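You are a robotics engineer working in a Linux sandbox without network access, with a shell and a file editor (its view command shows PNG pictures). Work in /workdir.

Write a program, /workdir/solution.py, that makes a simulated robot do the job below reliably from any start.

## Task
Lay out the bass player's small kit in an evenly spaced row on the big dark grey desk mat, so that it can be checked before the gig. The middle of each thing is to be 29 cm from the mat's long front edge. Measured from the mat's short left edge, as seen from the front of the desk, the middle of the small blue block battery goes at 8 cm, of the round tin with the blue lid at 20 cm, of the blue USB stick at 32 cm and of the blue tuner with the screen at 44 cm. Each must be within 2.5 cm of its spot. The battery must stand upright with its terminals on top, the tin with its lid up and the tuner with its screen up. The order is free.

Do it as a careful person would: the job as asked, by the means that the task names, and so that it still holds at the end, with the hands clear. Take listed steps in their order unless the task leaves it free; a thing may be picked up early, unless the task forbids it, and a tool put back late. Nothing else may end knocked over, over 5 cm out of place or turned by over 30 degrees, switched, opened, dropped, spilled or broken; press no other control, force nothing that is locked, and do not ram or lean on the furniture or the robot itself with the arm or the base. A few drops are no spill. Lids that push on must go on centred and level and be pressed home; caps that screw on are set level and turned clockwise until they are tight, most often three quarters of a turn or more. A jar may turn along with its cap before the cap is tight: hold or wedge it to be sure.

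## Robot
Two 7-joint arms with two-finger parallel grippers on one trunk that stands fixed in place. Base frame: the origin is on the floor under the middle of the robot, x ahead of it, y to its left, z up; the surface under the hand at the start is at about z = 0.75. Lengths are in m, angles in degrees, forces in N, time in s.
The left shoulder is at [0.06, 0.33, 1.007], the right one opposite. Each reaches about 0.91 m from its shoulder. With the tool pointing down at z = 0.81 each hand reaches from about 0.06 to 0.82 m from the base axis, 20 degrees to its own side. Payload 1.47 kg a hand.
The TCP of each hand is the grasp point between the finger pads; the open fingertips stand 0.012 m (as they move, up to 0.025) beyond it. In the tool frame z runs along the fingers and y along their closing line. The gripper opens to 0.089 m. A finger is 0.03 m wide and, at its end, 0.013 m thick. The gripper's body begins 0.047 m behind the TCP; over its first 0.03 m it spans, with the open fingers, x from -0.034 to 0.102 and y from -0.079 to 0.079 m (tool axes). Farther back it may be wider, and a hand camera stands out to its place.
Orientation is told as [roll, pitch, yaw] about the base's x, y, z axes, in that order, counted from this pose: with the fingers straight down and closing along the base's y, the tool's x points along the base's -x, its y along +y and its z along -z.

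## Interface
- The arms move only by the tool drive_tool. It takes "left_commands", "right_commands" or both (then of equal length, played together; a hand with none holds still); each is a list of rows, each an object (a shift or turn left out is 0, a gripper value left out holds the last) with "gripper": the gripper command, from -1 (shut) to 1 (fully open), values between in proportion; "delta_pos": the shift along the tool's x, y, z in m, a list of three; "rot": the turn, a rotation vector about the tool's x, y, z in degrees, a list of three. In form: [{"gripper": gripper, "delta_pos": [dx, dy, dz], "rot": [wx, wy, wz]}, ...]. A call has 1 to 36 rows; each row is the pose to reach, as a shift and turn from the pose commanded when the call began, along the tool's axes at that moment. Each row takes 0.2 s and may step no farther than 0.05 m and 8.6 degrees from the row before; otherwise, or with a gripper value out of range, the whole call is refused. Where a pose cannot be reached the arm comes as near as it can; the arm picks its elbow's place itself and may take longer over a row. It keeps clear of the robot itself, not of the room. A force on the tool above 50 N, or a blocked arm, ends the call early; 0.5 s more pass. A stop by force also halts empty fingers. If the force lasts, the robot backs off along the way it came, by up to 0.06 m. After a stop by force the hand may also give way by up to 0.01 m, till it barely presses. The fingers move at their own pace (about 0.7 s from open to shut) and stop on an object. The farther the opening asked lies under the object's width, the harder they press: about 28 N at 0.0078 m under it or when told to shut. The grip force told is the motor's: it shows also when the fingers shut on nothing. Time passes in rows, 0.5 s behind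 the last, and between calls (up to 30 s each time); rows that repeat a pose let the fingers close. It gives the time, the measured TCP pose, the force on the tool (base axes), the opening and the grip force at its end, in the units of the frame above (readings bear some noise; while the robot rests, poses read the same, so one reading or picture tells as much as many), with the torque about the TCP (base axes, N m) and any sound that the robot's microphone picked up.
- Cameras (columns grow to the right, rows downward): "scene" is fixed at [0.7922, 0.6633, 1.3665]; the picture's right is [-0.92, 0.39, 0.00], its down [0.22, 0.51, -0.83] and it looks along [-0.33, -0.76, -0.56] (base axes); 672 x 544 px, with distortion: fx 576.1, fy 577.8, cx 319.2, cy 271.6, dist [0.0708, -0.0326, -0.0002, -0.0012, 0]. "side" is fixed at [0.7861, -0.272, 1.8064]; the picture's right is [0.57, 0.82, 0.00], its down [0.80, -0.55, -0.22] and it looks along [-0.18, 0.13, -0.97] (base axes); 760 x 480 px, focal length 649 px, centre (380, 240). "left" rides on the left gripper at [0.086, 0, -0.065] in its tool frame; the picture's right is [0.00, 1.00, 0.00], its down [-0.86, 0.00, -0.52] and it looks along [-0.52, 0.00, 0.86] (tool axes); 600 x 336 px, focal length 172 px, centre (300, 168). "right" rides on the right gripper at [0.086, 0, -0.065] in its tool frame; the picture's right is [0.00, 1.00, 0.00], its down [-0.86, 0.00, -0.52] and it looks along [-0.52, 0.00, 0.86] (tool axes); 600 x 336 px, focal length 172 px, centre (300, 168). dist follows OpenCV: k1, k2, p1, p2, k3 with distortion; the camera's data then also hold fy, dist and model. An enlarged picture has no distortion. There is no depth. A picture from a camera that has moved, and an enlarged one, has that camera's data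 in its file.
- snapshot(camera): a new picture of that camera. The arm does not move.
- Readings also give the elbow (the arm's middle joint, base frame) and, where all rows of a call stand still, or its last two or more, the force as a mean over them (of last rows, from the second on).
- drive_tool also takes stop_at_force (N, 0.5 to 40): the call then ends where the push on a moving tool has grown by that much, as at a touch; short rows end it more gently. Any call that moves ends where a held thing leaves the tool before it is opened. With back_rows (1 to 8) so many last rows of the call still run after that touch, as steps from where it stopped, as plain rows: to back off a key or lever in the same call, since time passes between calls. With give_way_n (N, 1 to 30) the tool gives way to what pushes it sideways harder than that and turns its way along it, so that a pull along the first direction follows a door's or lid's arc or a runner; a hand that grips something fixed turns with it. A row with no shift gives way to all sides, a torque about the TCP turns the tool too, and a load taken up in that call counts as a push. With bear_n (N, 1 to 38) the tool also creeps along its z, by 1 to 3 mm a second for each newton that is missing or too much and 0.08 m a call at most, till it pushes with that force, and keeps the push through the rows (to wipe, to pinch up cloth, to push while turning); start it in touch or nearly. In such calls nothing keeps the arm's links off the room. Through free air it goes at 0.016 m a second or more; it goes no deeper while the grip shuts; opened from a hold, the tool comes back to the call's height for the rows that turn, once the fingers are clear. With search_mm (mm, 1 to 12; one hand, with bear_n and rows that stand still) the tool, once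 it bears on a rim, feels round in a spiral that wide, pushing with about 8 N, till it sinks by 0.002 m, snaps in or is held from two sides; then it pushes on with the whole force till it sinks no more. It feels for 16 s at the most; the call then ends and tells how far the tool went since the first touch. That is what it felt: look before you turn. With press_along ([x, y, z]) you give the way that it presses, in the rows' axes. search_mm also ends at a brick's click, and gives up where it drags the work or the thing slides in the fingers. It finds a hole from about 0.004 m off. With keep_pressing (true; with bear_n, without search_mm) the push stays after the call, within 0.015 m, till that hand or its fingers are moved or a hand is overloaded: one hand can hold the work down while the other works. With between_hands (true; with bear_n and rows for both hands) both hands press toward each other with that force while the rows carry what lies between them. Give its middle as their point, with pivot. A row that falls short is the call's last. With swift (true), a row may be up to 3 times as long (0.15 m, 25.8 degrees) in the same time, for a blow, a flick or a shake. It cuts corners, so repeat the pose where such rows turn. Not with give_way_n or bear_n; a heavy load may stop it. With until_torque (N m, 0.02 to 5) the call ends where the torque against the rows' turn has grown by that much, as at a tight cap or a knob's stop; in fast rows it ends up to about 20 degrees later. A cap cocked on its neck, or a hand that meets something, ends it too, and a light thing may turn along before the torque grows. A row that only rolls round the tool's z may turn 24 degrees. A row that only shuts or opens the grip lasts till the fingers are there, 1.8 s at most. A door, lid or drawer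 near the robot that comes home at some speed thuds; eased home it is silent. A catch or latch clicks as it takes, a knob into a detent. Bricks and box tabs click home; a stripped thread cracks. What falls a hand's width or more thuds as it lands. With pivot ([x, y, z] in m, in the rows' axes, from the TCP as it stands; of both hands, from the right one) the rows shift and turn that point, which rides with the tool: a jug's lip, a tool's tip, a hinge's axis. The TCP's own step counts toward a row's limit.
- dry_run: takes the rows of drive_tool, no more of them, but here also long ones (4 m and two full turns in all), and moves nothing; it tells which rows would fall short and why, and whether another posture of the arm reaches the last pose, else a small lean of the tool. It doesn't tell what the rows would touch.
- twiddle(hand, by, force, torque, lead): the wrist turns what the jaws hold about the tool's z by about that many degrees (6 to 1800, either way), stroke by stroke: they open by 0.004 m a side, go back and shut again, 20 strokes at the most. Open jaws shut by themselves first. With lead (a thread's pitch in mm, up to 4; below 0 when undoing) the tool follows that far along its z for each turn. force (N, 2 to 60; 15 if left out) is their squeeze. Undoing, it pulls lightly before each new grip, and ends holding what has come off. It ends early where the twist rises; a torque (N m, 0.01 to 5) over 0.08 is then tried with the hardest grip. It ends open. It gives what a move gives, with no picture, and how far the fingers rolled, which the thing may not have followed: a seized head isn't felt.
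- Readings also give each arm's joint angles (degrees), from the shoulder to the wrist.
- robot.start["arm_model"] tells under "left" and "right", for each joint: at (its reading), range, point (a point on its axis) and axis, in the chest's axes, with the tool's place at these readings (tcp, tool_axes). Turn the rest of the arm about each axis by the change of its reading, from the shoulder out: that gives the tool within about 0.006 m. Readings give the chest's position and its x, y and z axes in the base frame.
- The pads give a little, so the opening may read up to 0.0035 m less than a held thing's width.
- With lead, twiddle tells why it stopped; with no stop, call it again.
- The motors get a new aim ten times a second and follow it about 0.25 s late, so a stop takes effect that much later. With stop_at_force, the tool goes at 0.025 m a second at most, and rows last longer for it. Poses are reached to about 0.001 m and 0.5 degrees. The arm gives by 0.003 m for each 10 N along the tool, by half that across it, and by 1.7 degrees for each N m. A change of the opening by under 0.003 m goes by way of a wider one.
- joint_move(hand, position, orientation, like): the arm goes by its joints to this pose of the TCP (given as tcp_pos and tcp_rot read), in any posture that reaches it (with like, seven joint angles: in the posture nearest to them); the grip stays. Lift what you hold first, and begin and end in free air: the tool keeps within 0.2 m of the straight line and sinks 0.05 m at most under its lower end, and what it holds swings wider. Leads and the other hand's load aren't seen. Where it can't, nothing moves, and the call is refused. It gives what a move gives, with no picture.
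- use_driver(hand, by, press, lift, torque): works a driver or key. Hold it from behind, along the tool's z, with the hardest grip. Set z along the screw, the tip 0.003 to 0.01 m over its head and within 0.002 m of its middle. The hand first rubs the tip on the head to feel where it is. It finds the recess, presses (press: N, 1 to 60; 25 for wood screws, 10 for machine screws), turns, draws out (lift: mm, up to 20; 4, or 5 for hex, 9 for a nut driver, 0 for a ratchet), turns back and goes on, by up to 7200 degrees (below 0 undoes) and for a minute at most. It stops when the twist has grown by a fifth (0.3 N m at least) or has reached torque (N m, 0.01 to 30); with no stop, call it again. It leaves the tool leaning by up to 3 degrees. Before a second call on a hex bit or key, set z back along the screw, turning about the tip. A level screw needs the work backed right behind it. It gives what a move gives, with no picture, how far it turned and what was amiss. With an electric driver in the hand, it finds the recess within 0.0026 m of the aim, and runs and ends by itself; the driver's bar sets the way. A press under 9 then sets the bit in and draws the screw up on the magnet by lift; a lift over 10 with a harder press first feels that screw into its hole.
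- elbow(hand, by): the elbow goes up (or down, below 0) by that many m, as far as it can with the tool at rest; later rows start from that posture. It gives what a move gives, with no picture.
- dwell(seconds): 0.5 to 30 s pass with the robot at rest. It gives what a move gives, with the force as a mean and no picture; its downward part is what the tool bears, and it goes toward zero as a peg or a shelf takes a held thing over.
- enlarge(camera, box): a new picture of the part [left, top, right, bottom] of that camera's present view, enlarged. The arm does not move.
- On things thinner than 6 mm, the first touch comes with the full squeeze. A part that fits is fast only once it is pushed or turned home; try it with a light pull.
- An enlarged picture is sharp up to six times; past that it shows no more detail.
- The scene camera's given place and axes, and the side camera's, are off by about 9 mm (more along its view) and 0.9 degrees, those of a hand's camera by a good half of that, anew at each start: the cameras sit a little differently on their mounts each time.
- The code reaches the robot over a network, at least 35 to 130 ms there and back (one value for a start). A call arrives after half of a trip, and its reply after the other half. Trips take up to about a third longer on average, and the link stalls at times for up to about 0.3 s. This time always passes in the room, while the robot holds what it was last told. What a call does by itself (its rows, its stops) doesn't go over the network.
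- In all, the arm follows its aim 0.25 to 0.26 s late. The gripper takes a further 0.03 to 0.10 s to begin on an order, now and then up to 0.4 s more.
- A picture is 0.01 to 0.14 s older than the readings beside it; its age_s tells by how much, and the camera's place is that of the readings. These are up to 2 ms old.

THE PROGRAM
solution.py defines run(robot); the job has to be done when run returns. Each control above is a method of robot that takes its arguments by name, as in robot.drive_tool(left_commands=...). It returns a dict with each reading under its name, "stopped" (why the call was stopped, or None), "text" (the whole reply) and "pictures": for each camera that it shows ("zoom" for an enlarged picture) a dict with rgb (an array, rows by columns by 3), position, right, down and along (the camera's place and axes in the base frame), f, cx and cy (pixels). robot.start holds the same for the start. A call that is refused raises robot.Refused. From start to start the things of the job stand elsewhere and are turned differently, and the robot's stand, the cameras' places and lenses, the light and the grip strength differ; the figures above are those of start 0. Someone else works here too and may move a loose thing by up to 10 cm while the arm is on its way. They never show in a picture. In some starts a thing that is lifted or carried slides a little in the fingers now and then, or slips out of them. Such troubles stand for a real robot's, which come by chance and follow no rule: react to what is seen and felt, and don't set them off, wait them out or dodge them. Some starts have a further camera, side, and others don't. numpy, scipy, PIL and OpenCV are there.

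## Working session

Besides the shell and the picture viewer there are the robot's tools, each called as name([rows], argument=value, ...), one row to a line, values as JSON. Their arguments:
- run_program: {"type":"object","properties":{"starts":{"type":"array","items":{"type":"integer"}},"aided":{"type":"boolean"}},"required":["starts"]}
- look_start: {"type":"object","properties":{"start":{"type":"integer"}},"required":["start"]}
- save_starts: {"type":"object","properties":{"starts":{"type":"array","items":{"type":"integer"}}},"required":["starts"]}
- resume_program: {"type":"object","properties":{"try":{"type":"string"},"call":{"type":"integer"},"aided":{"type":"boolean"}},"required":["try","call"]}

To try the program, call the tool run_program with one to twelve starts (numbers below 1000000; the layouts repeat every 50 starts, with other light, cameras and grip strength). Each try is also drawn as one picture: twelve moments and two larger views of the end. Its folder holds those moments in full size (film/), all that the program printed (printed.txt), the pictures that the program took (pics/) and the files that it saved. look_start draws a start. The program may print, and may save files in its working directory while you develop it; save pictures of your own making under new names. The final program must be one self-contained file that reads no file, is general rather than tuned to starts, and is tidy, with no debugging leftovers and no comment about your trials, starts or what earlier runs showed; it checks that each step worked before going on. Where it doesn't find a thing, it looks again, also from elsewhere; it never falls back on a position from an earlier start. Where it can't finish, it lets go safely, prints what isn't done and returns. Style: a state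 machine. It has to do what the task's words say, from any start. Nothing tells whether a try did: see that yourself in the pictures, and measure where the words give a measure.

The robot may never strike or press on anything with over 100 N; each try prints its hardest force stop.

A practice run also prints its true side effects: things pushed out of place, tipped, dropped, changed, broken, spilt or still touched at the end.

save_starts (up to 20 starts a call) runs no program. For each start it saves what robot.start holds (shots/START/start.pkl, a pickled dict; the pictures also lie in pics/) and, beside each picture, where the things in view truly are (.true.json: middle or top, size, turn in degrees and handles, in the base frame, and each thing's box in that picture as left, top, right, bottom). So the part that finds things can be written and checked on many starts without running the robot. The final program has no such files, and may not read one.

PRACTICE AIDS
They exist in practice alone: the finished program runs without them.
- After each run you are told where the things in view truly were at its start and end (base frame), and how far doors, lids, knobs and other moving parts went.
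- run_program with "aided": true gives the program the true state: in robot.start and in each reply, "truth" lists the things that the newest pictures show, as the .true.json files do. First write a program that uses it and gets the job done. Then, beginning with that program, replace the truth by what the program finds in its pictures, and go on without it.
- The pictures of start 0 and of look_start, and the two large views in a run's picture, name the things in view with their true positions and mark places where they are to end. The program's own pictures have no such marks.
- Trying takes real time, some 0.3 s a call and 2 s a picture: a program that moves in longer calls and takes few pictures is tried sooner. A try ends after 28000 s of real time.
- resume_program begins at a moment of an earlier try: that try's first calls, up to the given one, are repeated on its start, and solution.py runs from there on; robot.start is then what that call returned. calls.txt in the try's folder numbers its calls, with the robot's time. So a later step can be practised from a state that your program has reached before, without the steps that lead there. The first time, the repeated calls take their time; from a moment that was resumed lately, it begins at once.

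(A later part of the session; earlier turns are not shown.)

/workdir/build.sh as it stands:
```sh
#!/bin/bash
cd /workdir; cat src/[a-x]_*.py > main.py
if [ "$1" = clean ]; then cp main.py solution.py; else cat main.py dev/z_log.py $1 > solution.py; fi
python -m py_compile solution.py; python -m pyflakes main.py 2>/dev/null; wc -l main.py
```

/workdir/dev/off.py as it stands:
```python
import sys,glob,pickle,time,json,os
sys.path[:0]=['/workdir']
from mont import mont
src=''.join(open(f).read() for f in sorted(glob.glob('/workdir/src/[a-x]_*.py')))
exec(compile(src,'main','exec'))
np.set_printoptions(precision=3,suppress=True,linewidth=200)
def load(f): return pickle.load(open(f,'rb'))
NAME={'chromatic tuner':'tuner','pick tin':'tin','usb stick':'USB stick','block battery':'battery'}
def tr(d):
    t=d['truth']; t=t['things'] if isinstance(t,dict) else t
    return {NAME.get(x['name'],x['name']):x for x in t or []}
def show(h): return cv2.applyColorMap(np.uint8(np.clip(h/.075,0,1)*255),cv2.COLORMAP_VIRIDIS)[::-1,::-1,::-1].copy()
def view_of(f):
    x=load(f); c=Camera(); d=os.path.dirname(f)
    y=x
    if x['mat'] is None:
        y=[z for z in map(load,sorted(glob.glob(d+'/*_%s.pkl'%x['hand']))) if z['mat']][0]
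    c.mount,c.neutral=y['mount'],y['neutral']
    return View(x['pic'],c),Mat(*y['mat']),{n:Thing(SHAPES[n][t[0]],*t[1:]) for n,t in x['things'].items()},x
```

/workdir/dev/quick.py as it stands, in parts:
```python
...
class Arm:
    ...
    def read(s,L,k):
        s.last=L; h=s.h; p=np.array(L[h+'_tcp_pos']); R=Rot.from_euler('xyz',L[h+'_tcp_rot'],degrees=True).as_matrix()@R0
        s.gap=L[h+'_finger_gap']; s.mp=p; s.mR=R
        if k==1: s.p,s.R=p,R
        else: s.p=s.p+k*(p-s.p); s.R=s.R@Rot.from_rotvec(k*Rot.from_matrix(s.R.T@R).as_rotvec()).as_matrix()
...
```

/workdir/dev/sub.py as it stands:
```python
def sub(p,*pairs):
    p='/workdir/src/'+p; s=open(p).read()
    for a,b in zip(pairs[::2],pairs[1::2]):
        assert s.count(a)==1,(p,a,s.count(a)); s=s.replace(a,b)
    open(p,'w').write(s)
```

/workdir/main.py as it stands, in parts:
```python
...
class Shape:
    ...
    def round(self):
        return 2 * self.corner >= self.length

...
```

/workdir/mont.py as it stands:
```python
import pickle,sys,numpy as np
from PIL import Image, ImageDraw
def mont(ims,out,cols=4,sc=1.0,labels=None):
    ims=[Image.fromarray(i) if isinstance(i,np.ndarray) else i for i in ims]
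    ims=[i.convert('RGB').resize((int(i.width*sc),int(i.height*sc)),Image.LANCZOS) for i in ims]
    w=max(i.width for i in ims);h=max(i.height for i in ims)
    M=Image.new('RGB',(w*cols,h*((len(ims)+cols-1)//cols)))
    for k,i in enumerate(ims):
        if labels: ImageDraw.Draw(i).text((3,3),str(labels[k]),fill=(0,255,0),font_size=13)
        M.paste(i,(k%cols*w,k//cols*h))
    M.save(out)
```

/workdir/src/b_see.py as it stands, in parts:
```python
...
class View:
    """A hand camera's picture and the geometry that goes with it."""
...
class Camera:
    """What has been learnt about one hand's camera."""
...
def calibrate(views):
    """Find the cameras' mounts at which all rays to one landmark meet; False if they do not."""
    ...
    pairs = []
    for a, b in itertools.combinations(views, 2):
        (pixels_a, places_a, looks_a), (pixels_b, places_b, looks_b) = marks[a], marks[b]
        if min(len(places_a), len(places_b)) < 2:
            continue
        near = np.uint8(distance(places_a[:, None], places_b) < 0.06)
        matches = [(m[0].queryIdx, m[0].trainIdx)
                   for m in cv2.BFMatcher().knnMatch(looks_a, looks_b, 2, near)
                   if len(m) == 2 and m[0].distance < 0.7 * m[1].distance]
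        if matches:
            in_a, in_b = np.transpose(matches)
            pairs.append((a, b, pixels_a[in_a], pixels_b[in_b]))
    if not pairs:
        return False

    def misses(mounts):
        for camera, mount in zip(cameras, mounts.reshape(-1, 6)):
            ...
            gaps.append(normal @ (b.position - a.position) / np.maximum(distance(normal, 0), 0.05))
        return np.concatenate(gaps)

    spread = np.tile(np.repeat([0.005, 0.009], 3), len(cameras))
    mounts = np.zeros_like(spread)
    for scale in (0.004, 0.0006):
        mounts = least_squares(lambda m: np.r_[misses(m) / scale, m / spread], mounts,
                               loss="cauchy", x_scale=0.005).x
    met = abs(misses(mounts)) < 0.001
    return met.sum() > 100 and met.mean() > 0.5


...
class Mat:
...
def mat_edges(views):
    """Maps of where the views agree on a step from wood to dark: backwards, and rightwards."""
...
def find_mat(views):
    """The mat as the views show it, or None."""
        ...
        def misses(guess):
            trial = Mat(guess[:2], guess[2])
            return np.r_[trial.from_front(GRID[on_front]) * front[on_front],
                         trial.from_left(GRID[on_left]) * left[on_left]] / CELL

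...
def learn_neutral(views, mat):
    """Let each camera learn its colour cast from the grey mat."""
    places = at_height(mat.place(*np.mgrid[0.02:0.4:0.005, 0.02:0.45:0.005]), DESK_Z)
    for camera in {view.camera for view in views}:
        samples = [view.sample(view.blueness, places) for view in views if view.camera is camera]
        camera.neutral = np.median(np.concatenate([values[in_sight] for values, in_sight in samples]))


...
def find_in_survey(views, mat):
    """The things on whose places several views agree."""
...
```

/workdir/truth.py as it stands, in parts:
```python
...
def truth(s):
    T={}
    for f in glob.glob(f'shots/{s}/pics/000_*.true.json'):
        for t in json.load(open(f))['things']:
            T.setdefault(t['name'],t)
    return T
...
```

View /workdir/v/a.png

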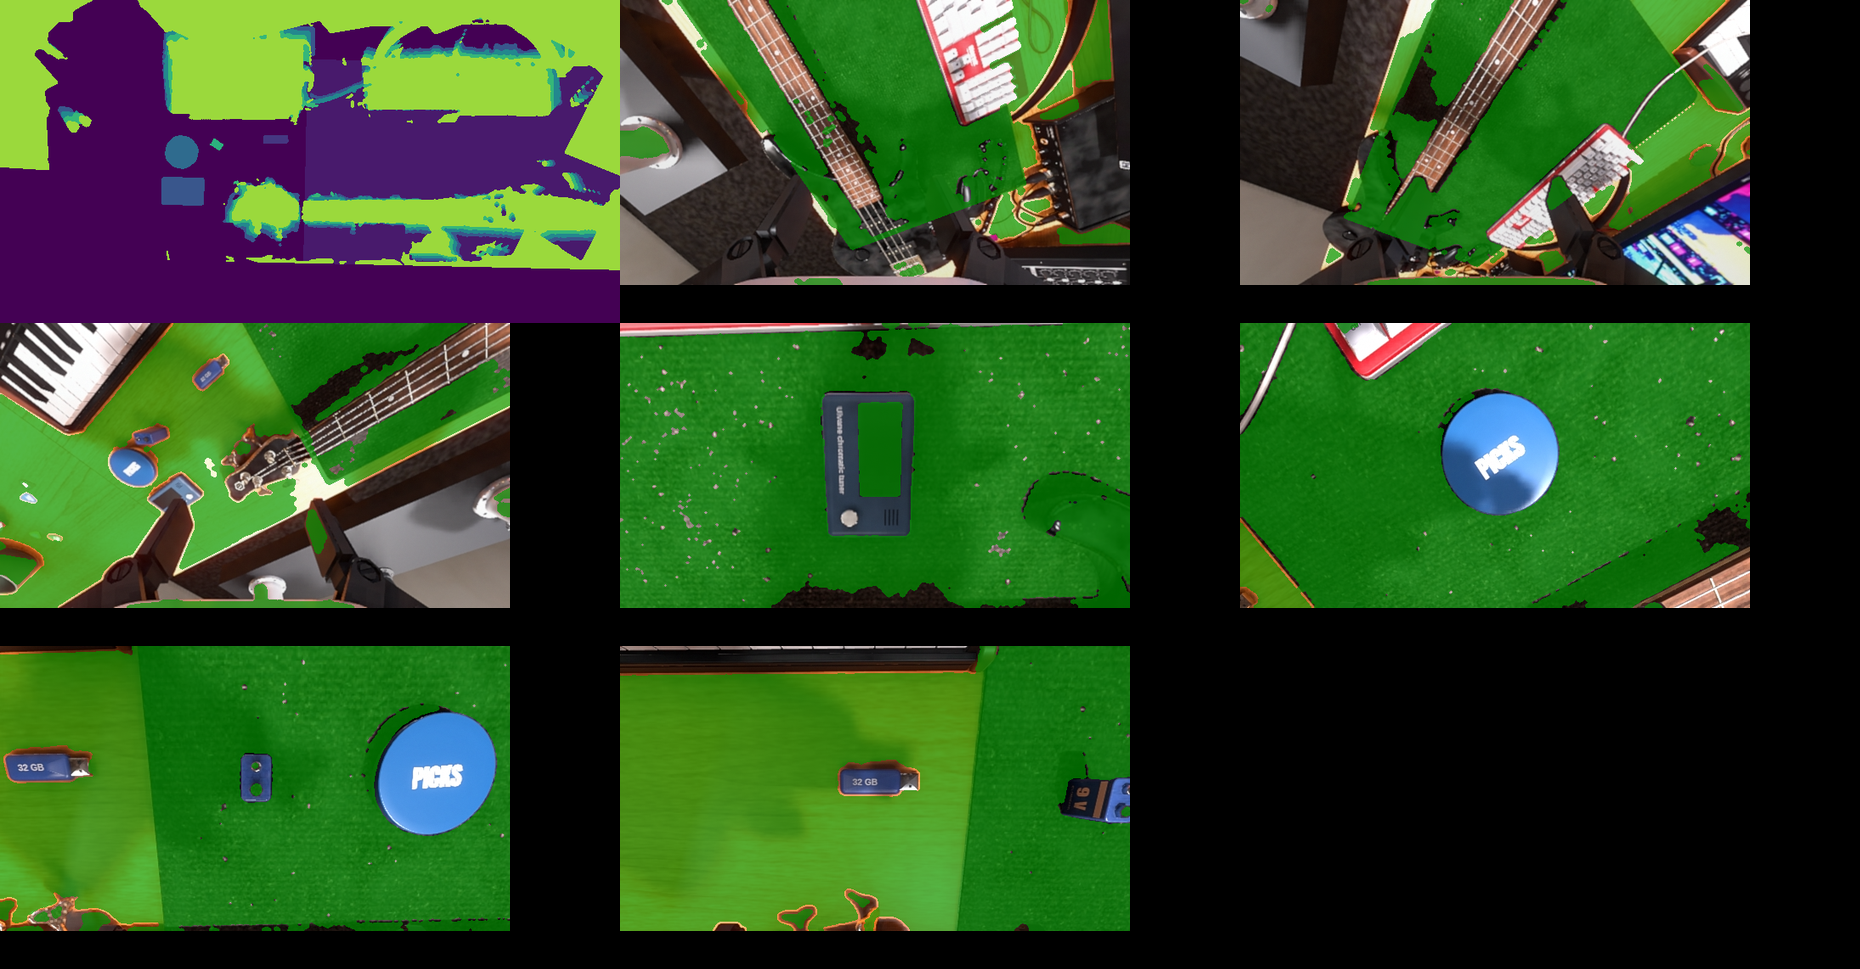

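```bash
cd /workdir && cat > /tmp/t7.py <<'EOF'
exec(open('/workdir/dev/off.py').read().replace("exec(compile(src,","exec(compile(src.replace('    return met.sum()','    print(len(met),met.sum(),met.mean(),np.percentile(abs(misses(mounts)),[25,50,75,90])*1e3)\\n    return met.sum()'),"))
for d in sys.argv[1:]:
    cams={'left':Camera(),'right':Camera()}
    X=[load(f) for f in sorted(glob.glob(d+'/*_survey_*.pkl'))][:12]
    V=[View(x['pic'],cams[x['hand']]) for x in X]
    t=time.time(); print(d,calibrate(V),time.time()-t,[c.mount for c in cams.values()])
    print(find_mat(V))
f,l=mat_edges(V)
e=np.uint8(np.clip(np.dstack([f,l,0*f])*1500,0,255))[::-1,::-1]
mont([x['pic']['rgb'] for x in X]+[e[:336,60:660].copy()],'v/a.png',3,1.0)
EOF
python /tmp/t7.py runs/010* runs/011_start{1,4,10,13,22,7}
```

```text
2515 1304 0.5184890656063619 [ 0.253  0.897 15.236 34.499]
runs/010_start0 True 8.421867370605469 [array([-0.003,  0.005,  0.006, -0.003,  0.006, -0.003]), array([ 0.005, -0.   , -0.004,  0.002, -0.   ,  0.002])]
Mat(corner=array([ 0.34 , -0.015]), yaw=np.float64(-1.2379361321009794))
2311 1177 0.5093033318909563 [ 0.316  0.94  12.106 30.767]
runs/011_start1 True 7.317689657211304 [array([-0.002,  0.001,  0.002,  0.003, -0.   ,  0.005]), array([ 0.002,  0.004, -0.009, -0.004,  0.003,  0.002])]
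Mat(corner=array([ 0.34 , -0.016]), yaw=np.float64(-1.2407549476661377))
2443 1188 0.48628735161686454 [ 0.245  1.117 14.717 33.436]
runs/011_start4 False 7.868506669998169 [array([ 0.002,  0.   , -0.002,  0.002,  0.004, -0.004]), array([-0.002,  0.003,  0.001,  0.004,  0.001, -0.002])]
Mat(corner=array([ 0.44 , -0.016]), yaw=np.float64(-1.1859058262790356))
2762 1375 0.49782766111513393 [ 0.244  1.016 13.521 31.428]
runs/011_start10 False 8.531490325927734 [array([ 0.004,  0.002,  0.005,  0.005,  0.003, -0.004]), array([ 0.   , -0.002,  0.002,  0.005, -0.005, -0.003])]
Mat(corner=array([0.44 , 0.034]), yaw=np.float64(-1.1662164413007823))
2577 1297 0.5032984090027164 [ 0.239  0.964 12.758 33.559]
runs/011_start13 True 7.100411415100098 [array([-0.001,  0.002, -0.007, -0.008, -0.003, -0.006]), array([-0.002,  0.003,  0.011,  0.007, -0.003, -0.004])]
Mat(corner=array([0.39 , 0.084]), yaw=np.float64(-1.2014636736227113))
2730 1484 0.5435897435897435 [ 0.218  0.738 13.238 32.068]
runs/011_start22 True 7.860704660415649 [array([-0.001, -0.002,  0.009, -0.001, -0.001,  0.013]), array([ 0.004,  0.005,  0.006, -0.001, -0.002,  0.009])]
Mat(corner=array([ 0.44 , -0.016]), yaw=np.float64(-1.2435934504338497))
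2985 1382 0.4629815745393635 [ 0.306  1.317 14.372 33.494]
runs/011_start7 False 9.112365961074829 [array([ 0.003,  0.005, -0.006,  0.   , -0.008,  0.011]), array([-0.   , -0.004, -0.008, -0.003,  0.007, -0.001])]
Mat(corner=array([0.34 , 0.034]), yaw=np.float64(-1.2087706752506966))
```

View /workdir/v/a.png

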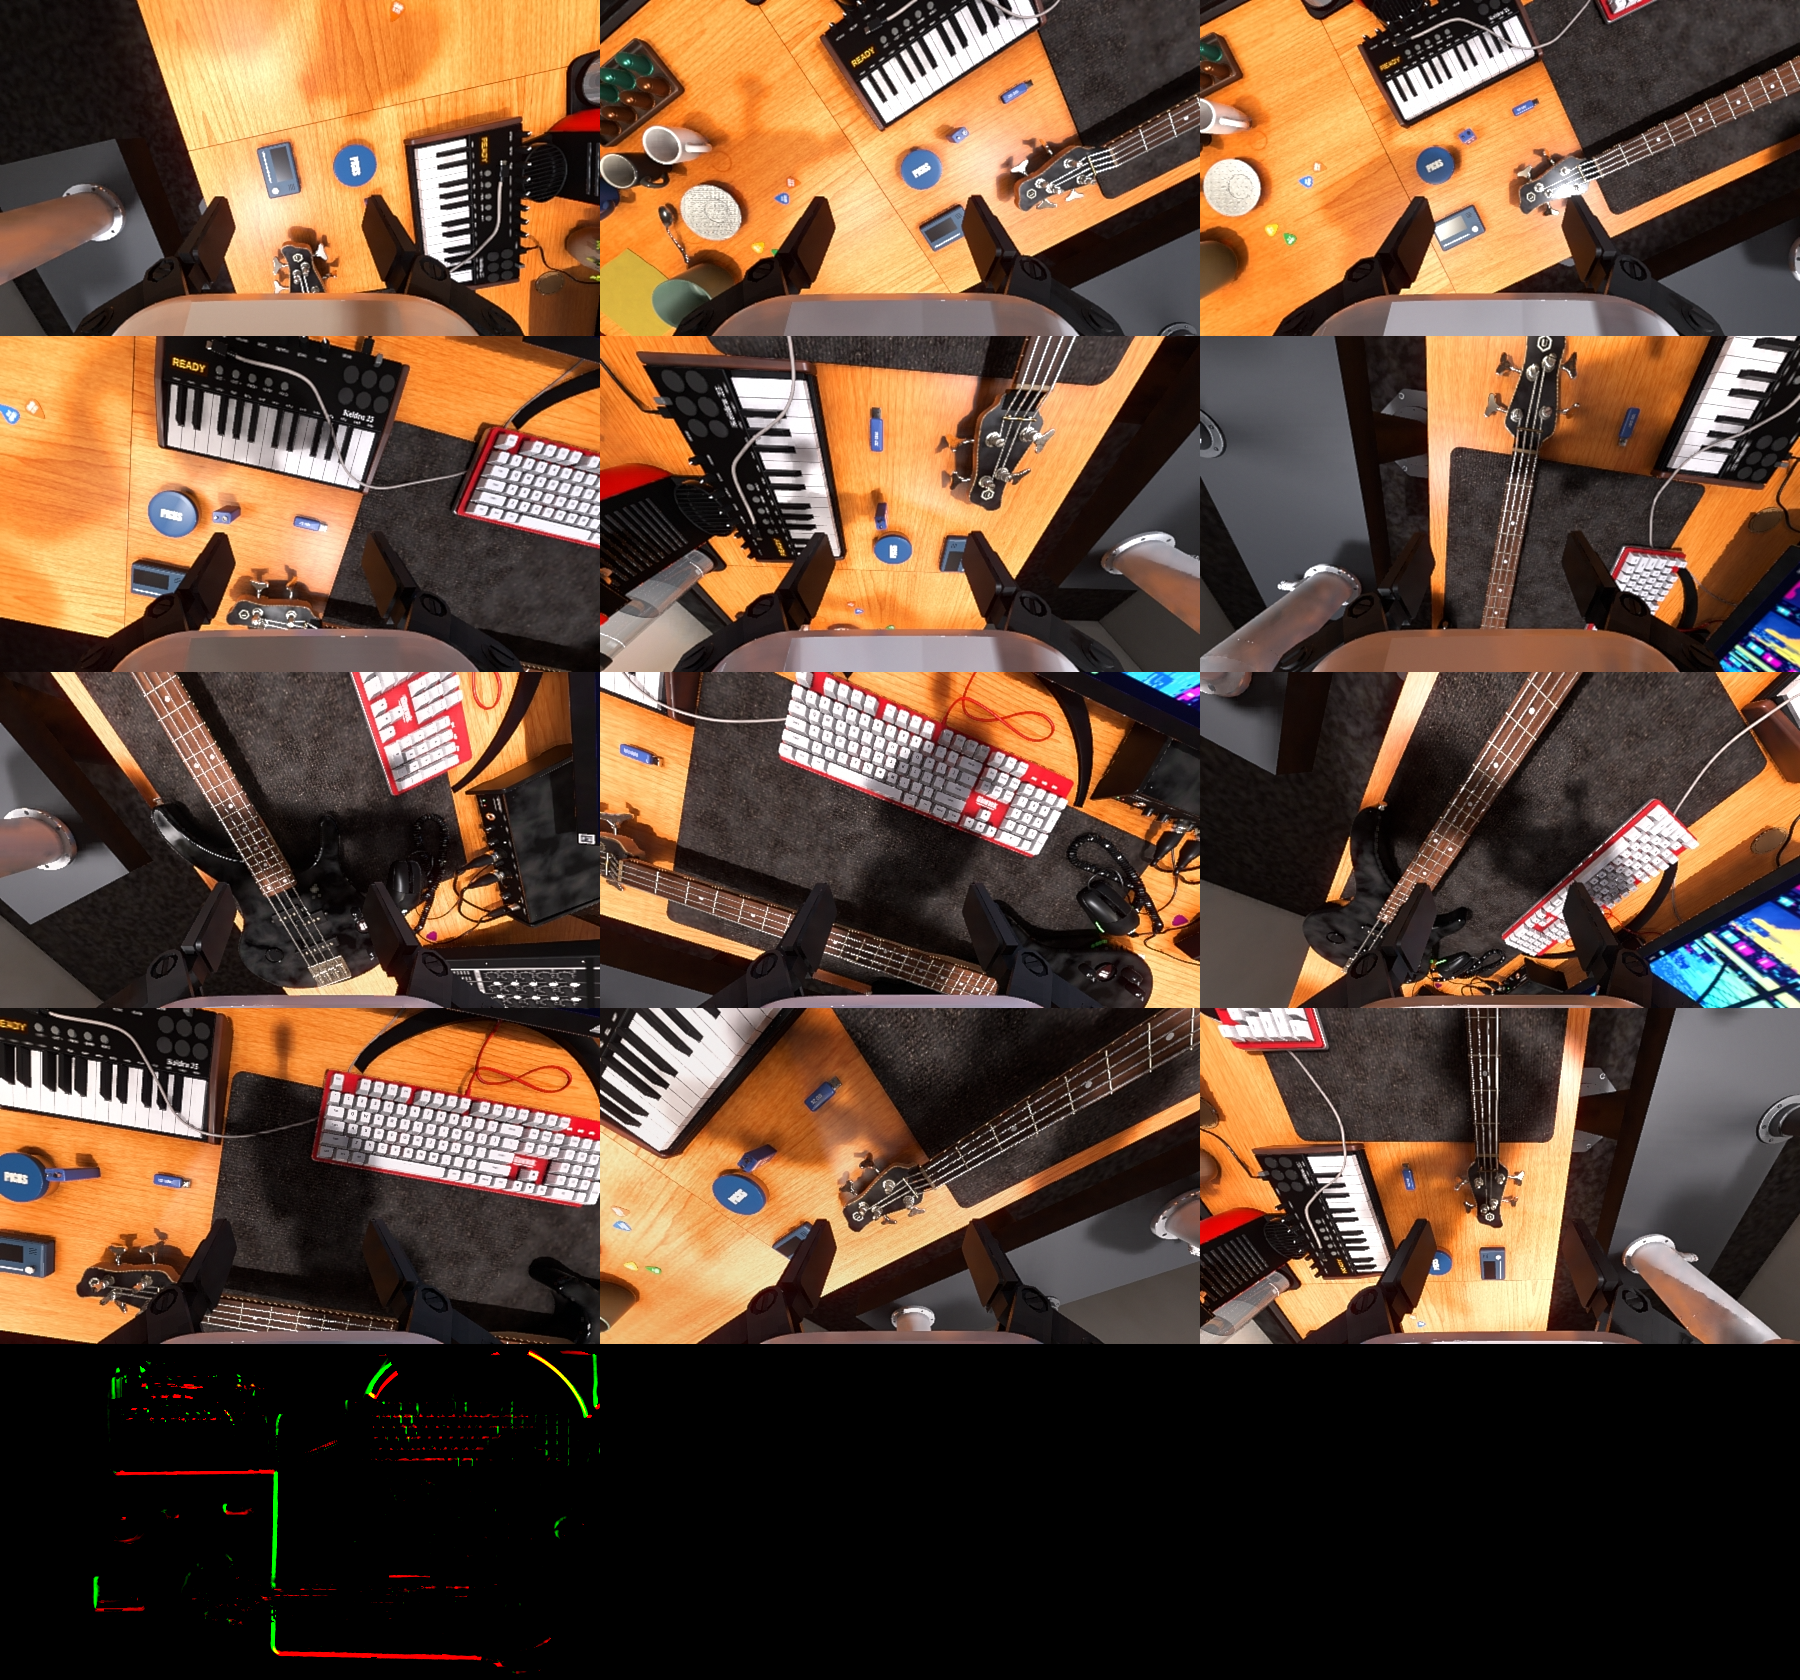

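```bash
cd /workdir && cat dev/sub.py && cat > /tmp/e.py <<'EOF'
exec(open('/workdir/dev/sub.py').read())
sub('b_see.py','if len(m) == 2 and m[0].distance < 0.7 * m[1].distance]','if len(m) == 2 and m[0].distance < min(250, 0.7 * m[1].distance)]',
'''    met = abs(misses(mounts)) < 0.001
    return met.sum() > 100 and met.mean() > 0.5''','''    gaps = abs(misses(mounts))      # those of many millimetres belong to false matches
    return (gaps < 0.001).sum() > max(100, 0.6 * (gaps < 0.005).sum())''')
EOF
python /tmp/e.py; cat > /tmp/t7.py <<'EOF'
exec(open('/workdir/dev/off.py').read().replace("exec(compile(src,","exec(compile(src.replace('    return (gaps < 0.001)','    print(len(gaps),(gaps<.001).sum(),(gaps<.001).sum()/(gaps<.005).sum(),end=\" \")\\n    return (gaps < 0.001)'),"))
for d in sys.argv[1:]:
    cams={'left':Camera(),'right':Camera()}
    X=[load(f) for f in sorted(glob.glob(d+'/*_survey_*.pkl'))][:12]
    V=[View(x['pic'],cams[x['hand']]) for x in X]
    t=time.time(); print(d,calibrate(V),round(time.time()-t),[c.mount for c in cams.values()])
    m=find_mat(V); print('  ',m); learn_neutral(V,m); T={}
    for x in X: T.update(tr(x))
    print('   ',{k:((t.middle-T[k]['centre'][:2])*1e3).round(1).tolist() for k,t in find_in_survey(V,m).items()})
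EOF
python /tmp/t7.py runs/010* runs/011_start{1,4,10,13,22,7}
```

```text
def sub(p,*pairs):
    p='/workdir/src/'+p; s=open(p).read()
    for a,b in zip(pairs[::2],pairs[1::2]):
        assert s.count(a)==1,(p,a,s.count(a)); s=s.replace(a,b)
    open(p,'w').write(s)
2008 1187 0.8294898672257163 runs/010_start0 True 8 [array([-0.003,  0.005,  0.007, -0.003,  0.006, -0.003]), array([ 0.005,  0.   , -0.004,  0.003, -0.   ,  0.002])]
   Mat(corner=array([ 0.34 , -0.015]), yaw=np.float64(-1.2317364989795838))
    {'tuner': [1.0, 0.4], 'tin': [1.1, 1.2], 'USB stick': [0.9, 0.0], 'battery': [0.4, 0.7]}
1750 1039 0.7967791411042945 runs/011_start1 True 6 [array([-0.002,  0.001,  0.002,  0.003, -0.001,  0.005]), array([ 0.002,  0.004, -0.009, -0.004,  0.002,  0.001])]
   Mat(corner=array([ 0.34 , -0.016]), yaw=np.float64(-1.2347839106678806))
    {'tuner': [1.3, 1.2], 'tin': [0.9, 0.7], 'USB stick': [0.1, -1.6], 'battery': [0.2, 0.3]}
2024 1100 0.8118081180811808 runs/011_start4 True 8 [array([ 0.002,  0.   , -0.002,  0.002,  0.005, -0.004]), array([-0.002,  0.003,  0.001,  0.004,  0.001, -0.002])]
   Mat(corner=array([ 0.44 , -0.016]), yaw=np.float64(-1.1867369666469174))
    {'tuner': [0.4, 0.2], 'tin': [-0.7, -0.6], 'USB stick': [-0.4, -2.4], 'battery': [-0.3, 0.5]}
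2293 1297 0.7996300863131935 runs/011_start10 True 8 [array([ 0.004,  0.002,  0.005,  0.005,  0.003, -0.004]), array([ 0.   , -0.002,  0.002,  0.005, -0.005, -0.003])]
   Mat(corner=array([0.44 , 0.034]), yaw=np.float64(-1.161804083271837))
    {'tuner': [-0.3, 0.9], 'tin': [-0.3, 0.1], 'USB stick': [-0.5, -1.7], 'battery': [-0.6, 0.0]}
2104 1194 0.805668016194332 runs/011_start13 True 11 [array([-0.001,  0.002, -0.007, -0.008, -0.003, -0.006]), array([-0.002,  0.003,  0.011,  0.007, -0.003, -0.004])]
   Mat(corner=array([0.39 , 0.084]), yaw=np.float64(-1.2039272719140244))
    {'tuner': [-0.3, -0.3], 'tin': [0.2, -0.4], 'USB stick': [0.3, -1.8], 'battery': [0.4, -0.7]}
2193 1350 0.860969387755102 runs/011_start22 True 10 [array([-0.001, -0.002,  0.009, -0.001, -0.001,  0.013]), array([ 0.004,  0.005,  0.006, -0.001, -0.002,  0.008])]
   Mat(corner=array([ 0.44 , -0.016]), yaw=np.float64(-1.2405341432651191))
    {'tuner': [-0.1, 1.1], 'tin': [0.1, -0.0], 'USB stick': [0.0, -2.3], 'battery': [-0.1, -0.0]}
2330 1240 0.7711442786069652 runs/011_start7 True 10 [array([ 0.003,  0.005, -0.006,  0.   , -0.008,  0.011]), array([-0.   , -0.004, -0.008, -0.003,  0.007, -0.   ])]
   Mat(corner=array([0.34 , 0.034]), yaw=np.float64(-1.2115965835888796))
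    {'tuner': [0.2, 0.6], 'tin': [-0.3, -0.1], 'USB stick': [-0.2, -1.6], 'battery': [0.2, -0.1]}
```

```bash
cd /workdir && ./build.sh && cat truth.py && python - <<'EOF'
from truth import *
import collections
c=collections.Counter()
for s in range(30):
    T=truth(s)
    T=T if isinstance(T,dict) else {x['name']:x for x in T}
    for k in ('block battery','pick tin','usb stick','chromatic tuner'):
        if k in T: c[k,round(T[k].get('tilt',-1))]+=1
print(c)
EOF
```

```text
1325 main.py
import json,glob,pickle,numpy as np
def truth(s):
    T={}
    for f in glob.glob(f'shots/{s}/pics/000_*.true.json'):
        for t in json.load(open(f))['things']:
            T.setdefault(t['name'],t)
    return T
def start(s): return pickle.load(open(f'shots/{s}/start.pkl','rb'))
Counter({('block battery', 0): 30, ('pick tin', 0): 30, ('usb stick', 0): 30, ('chromatic tuner', 0): 30})
```

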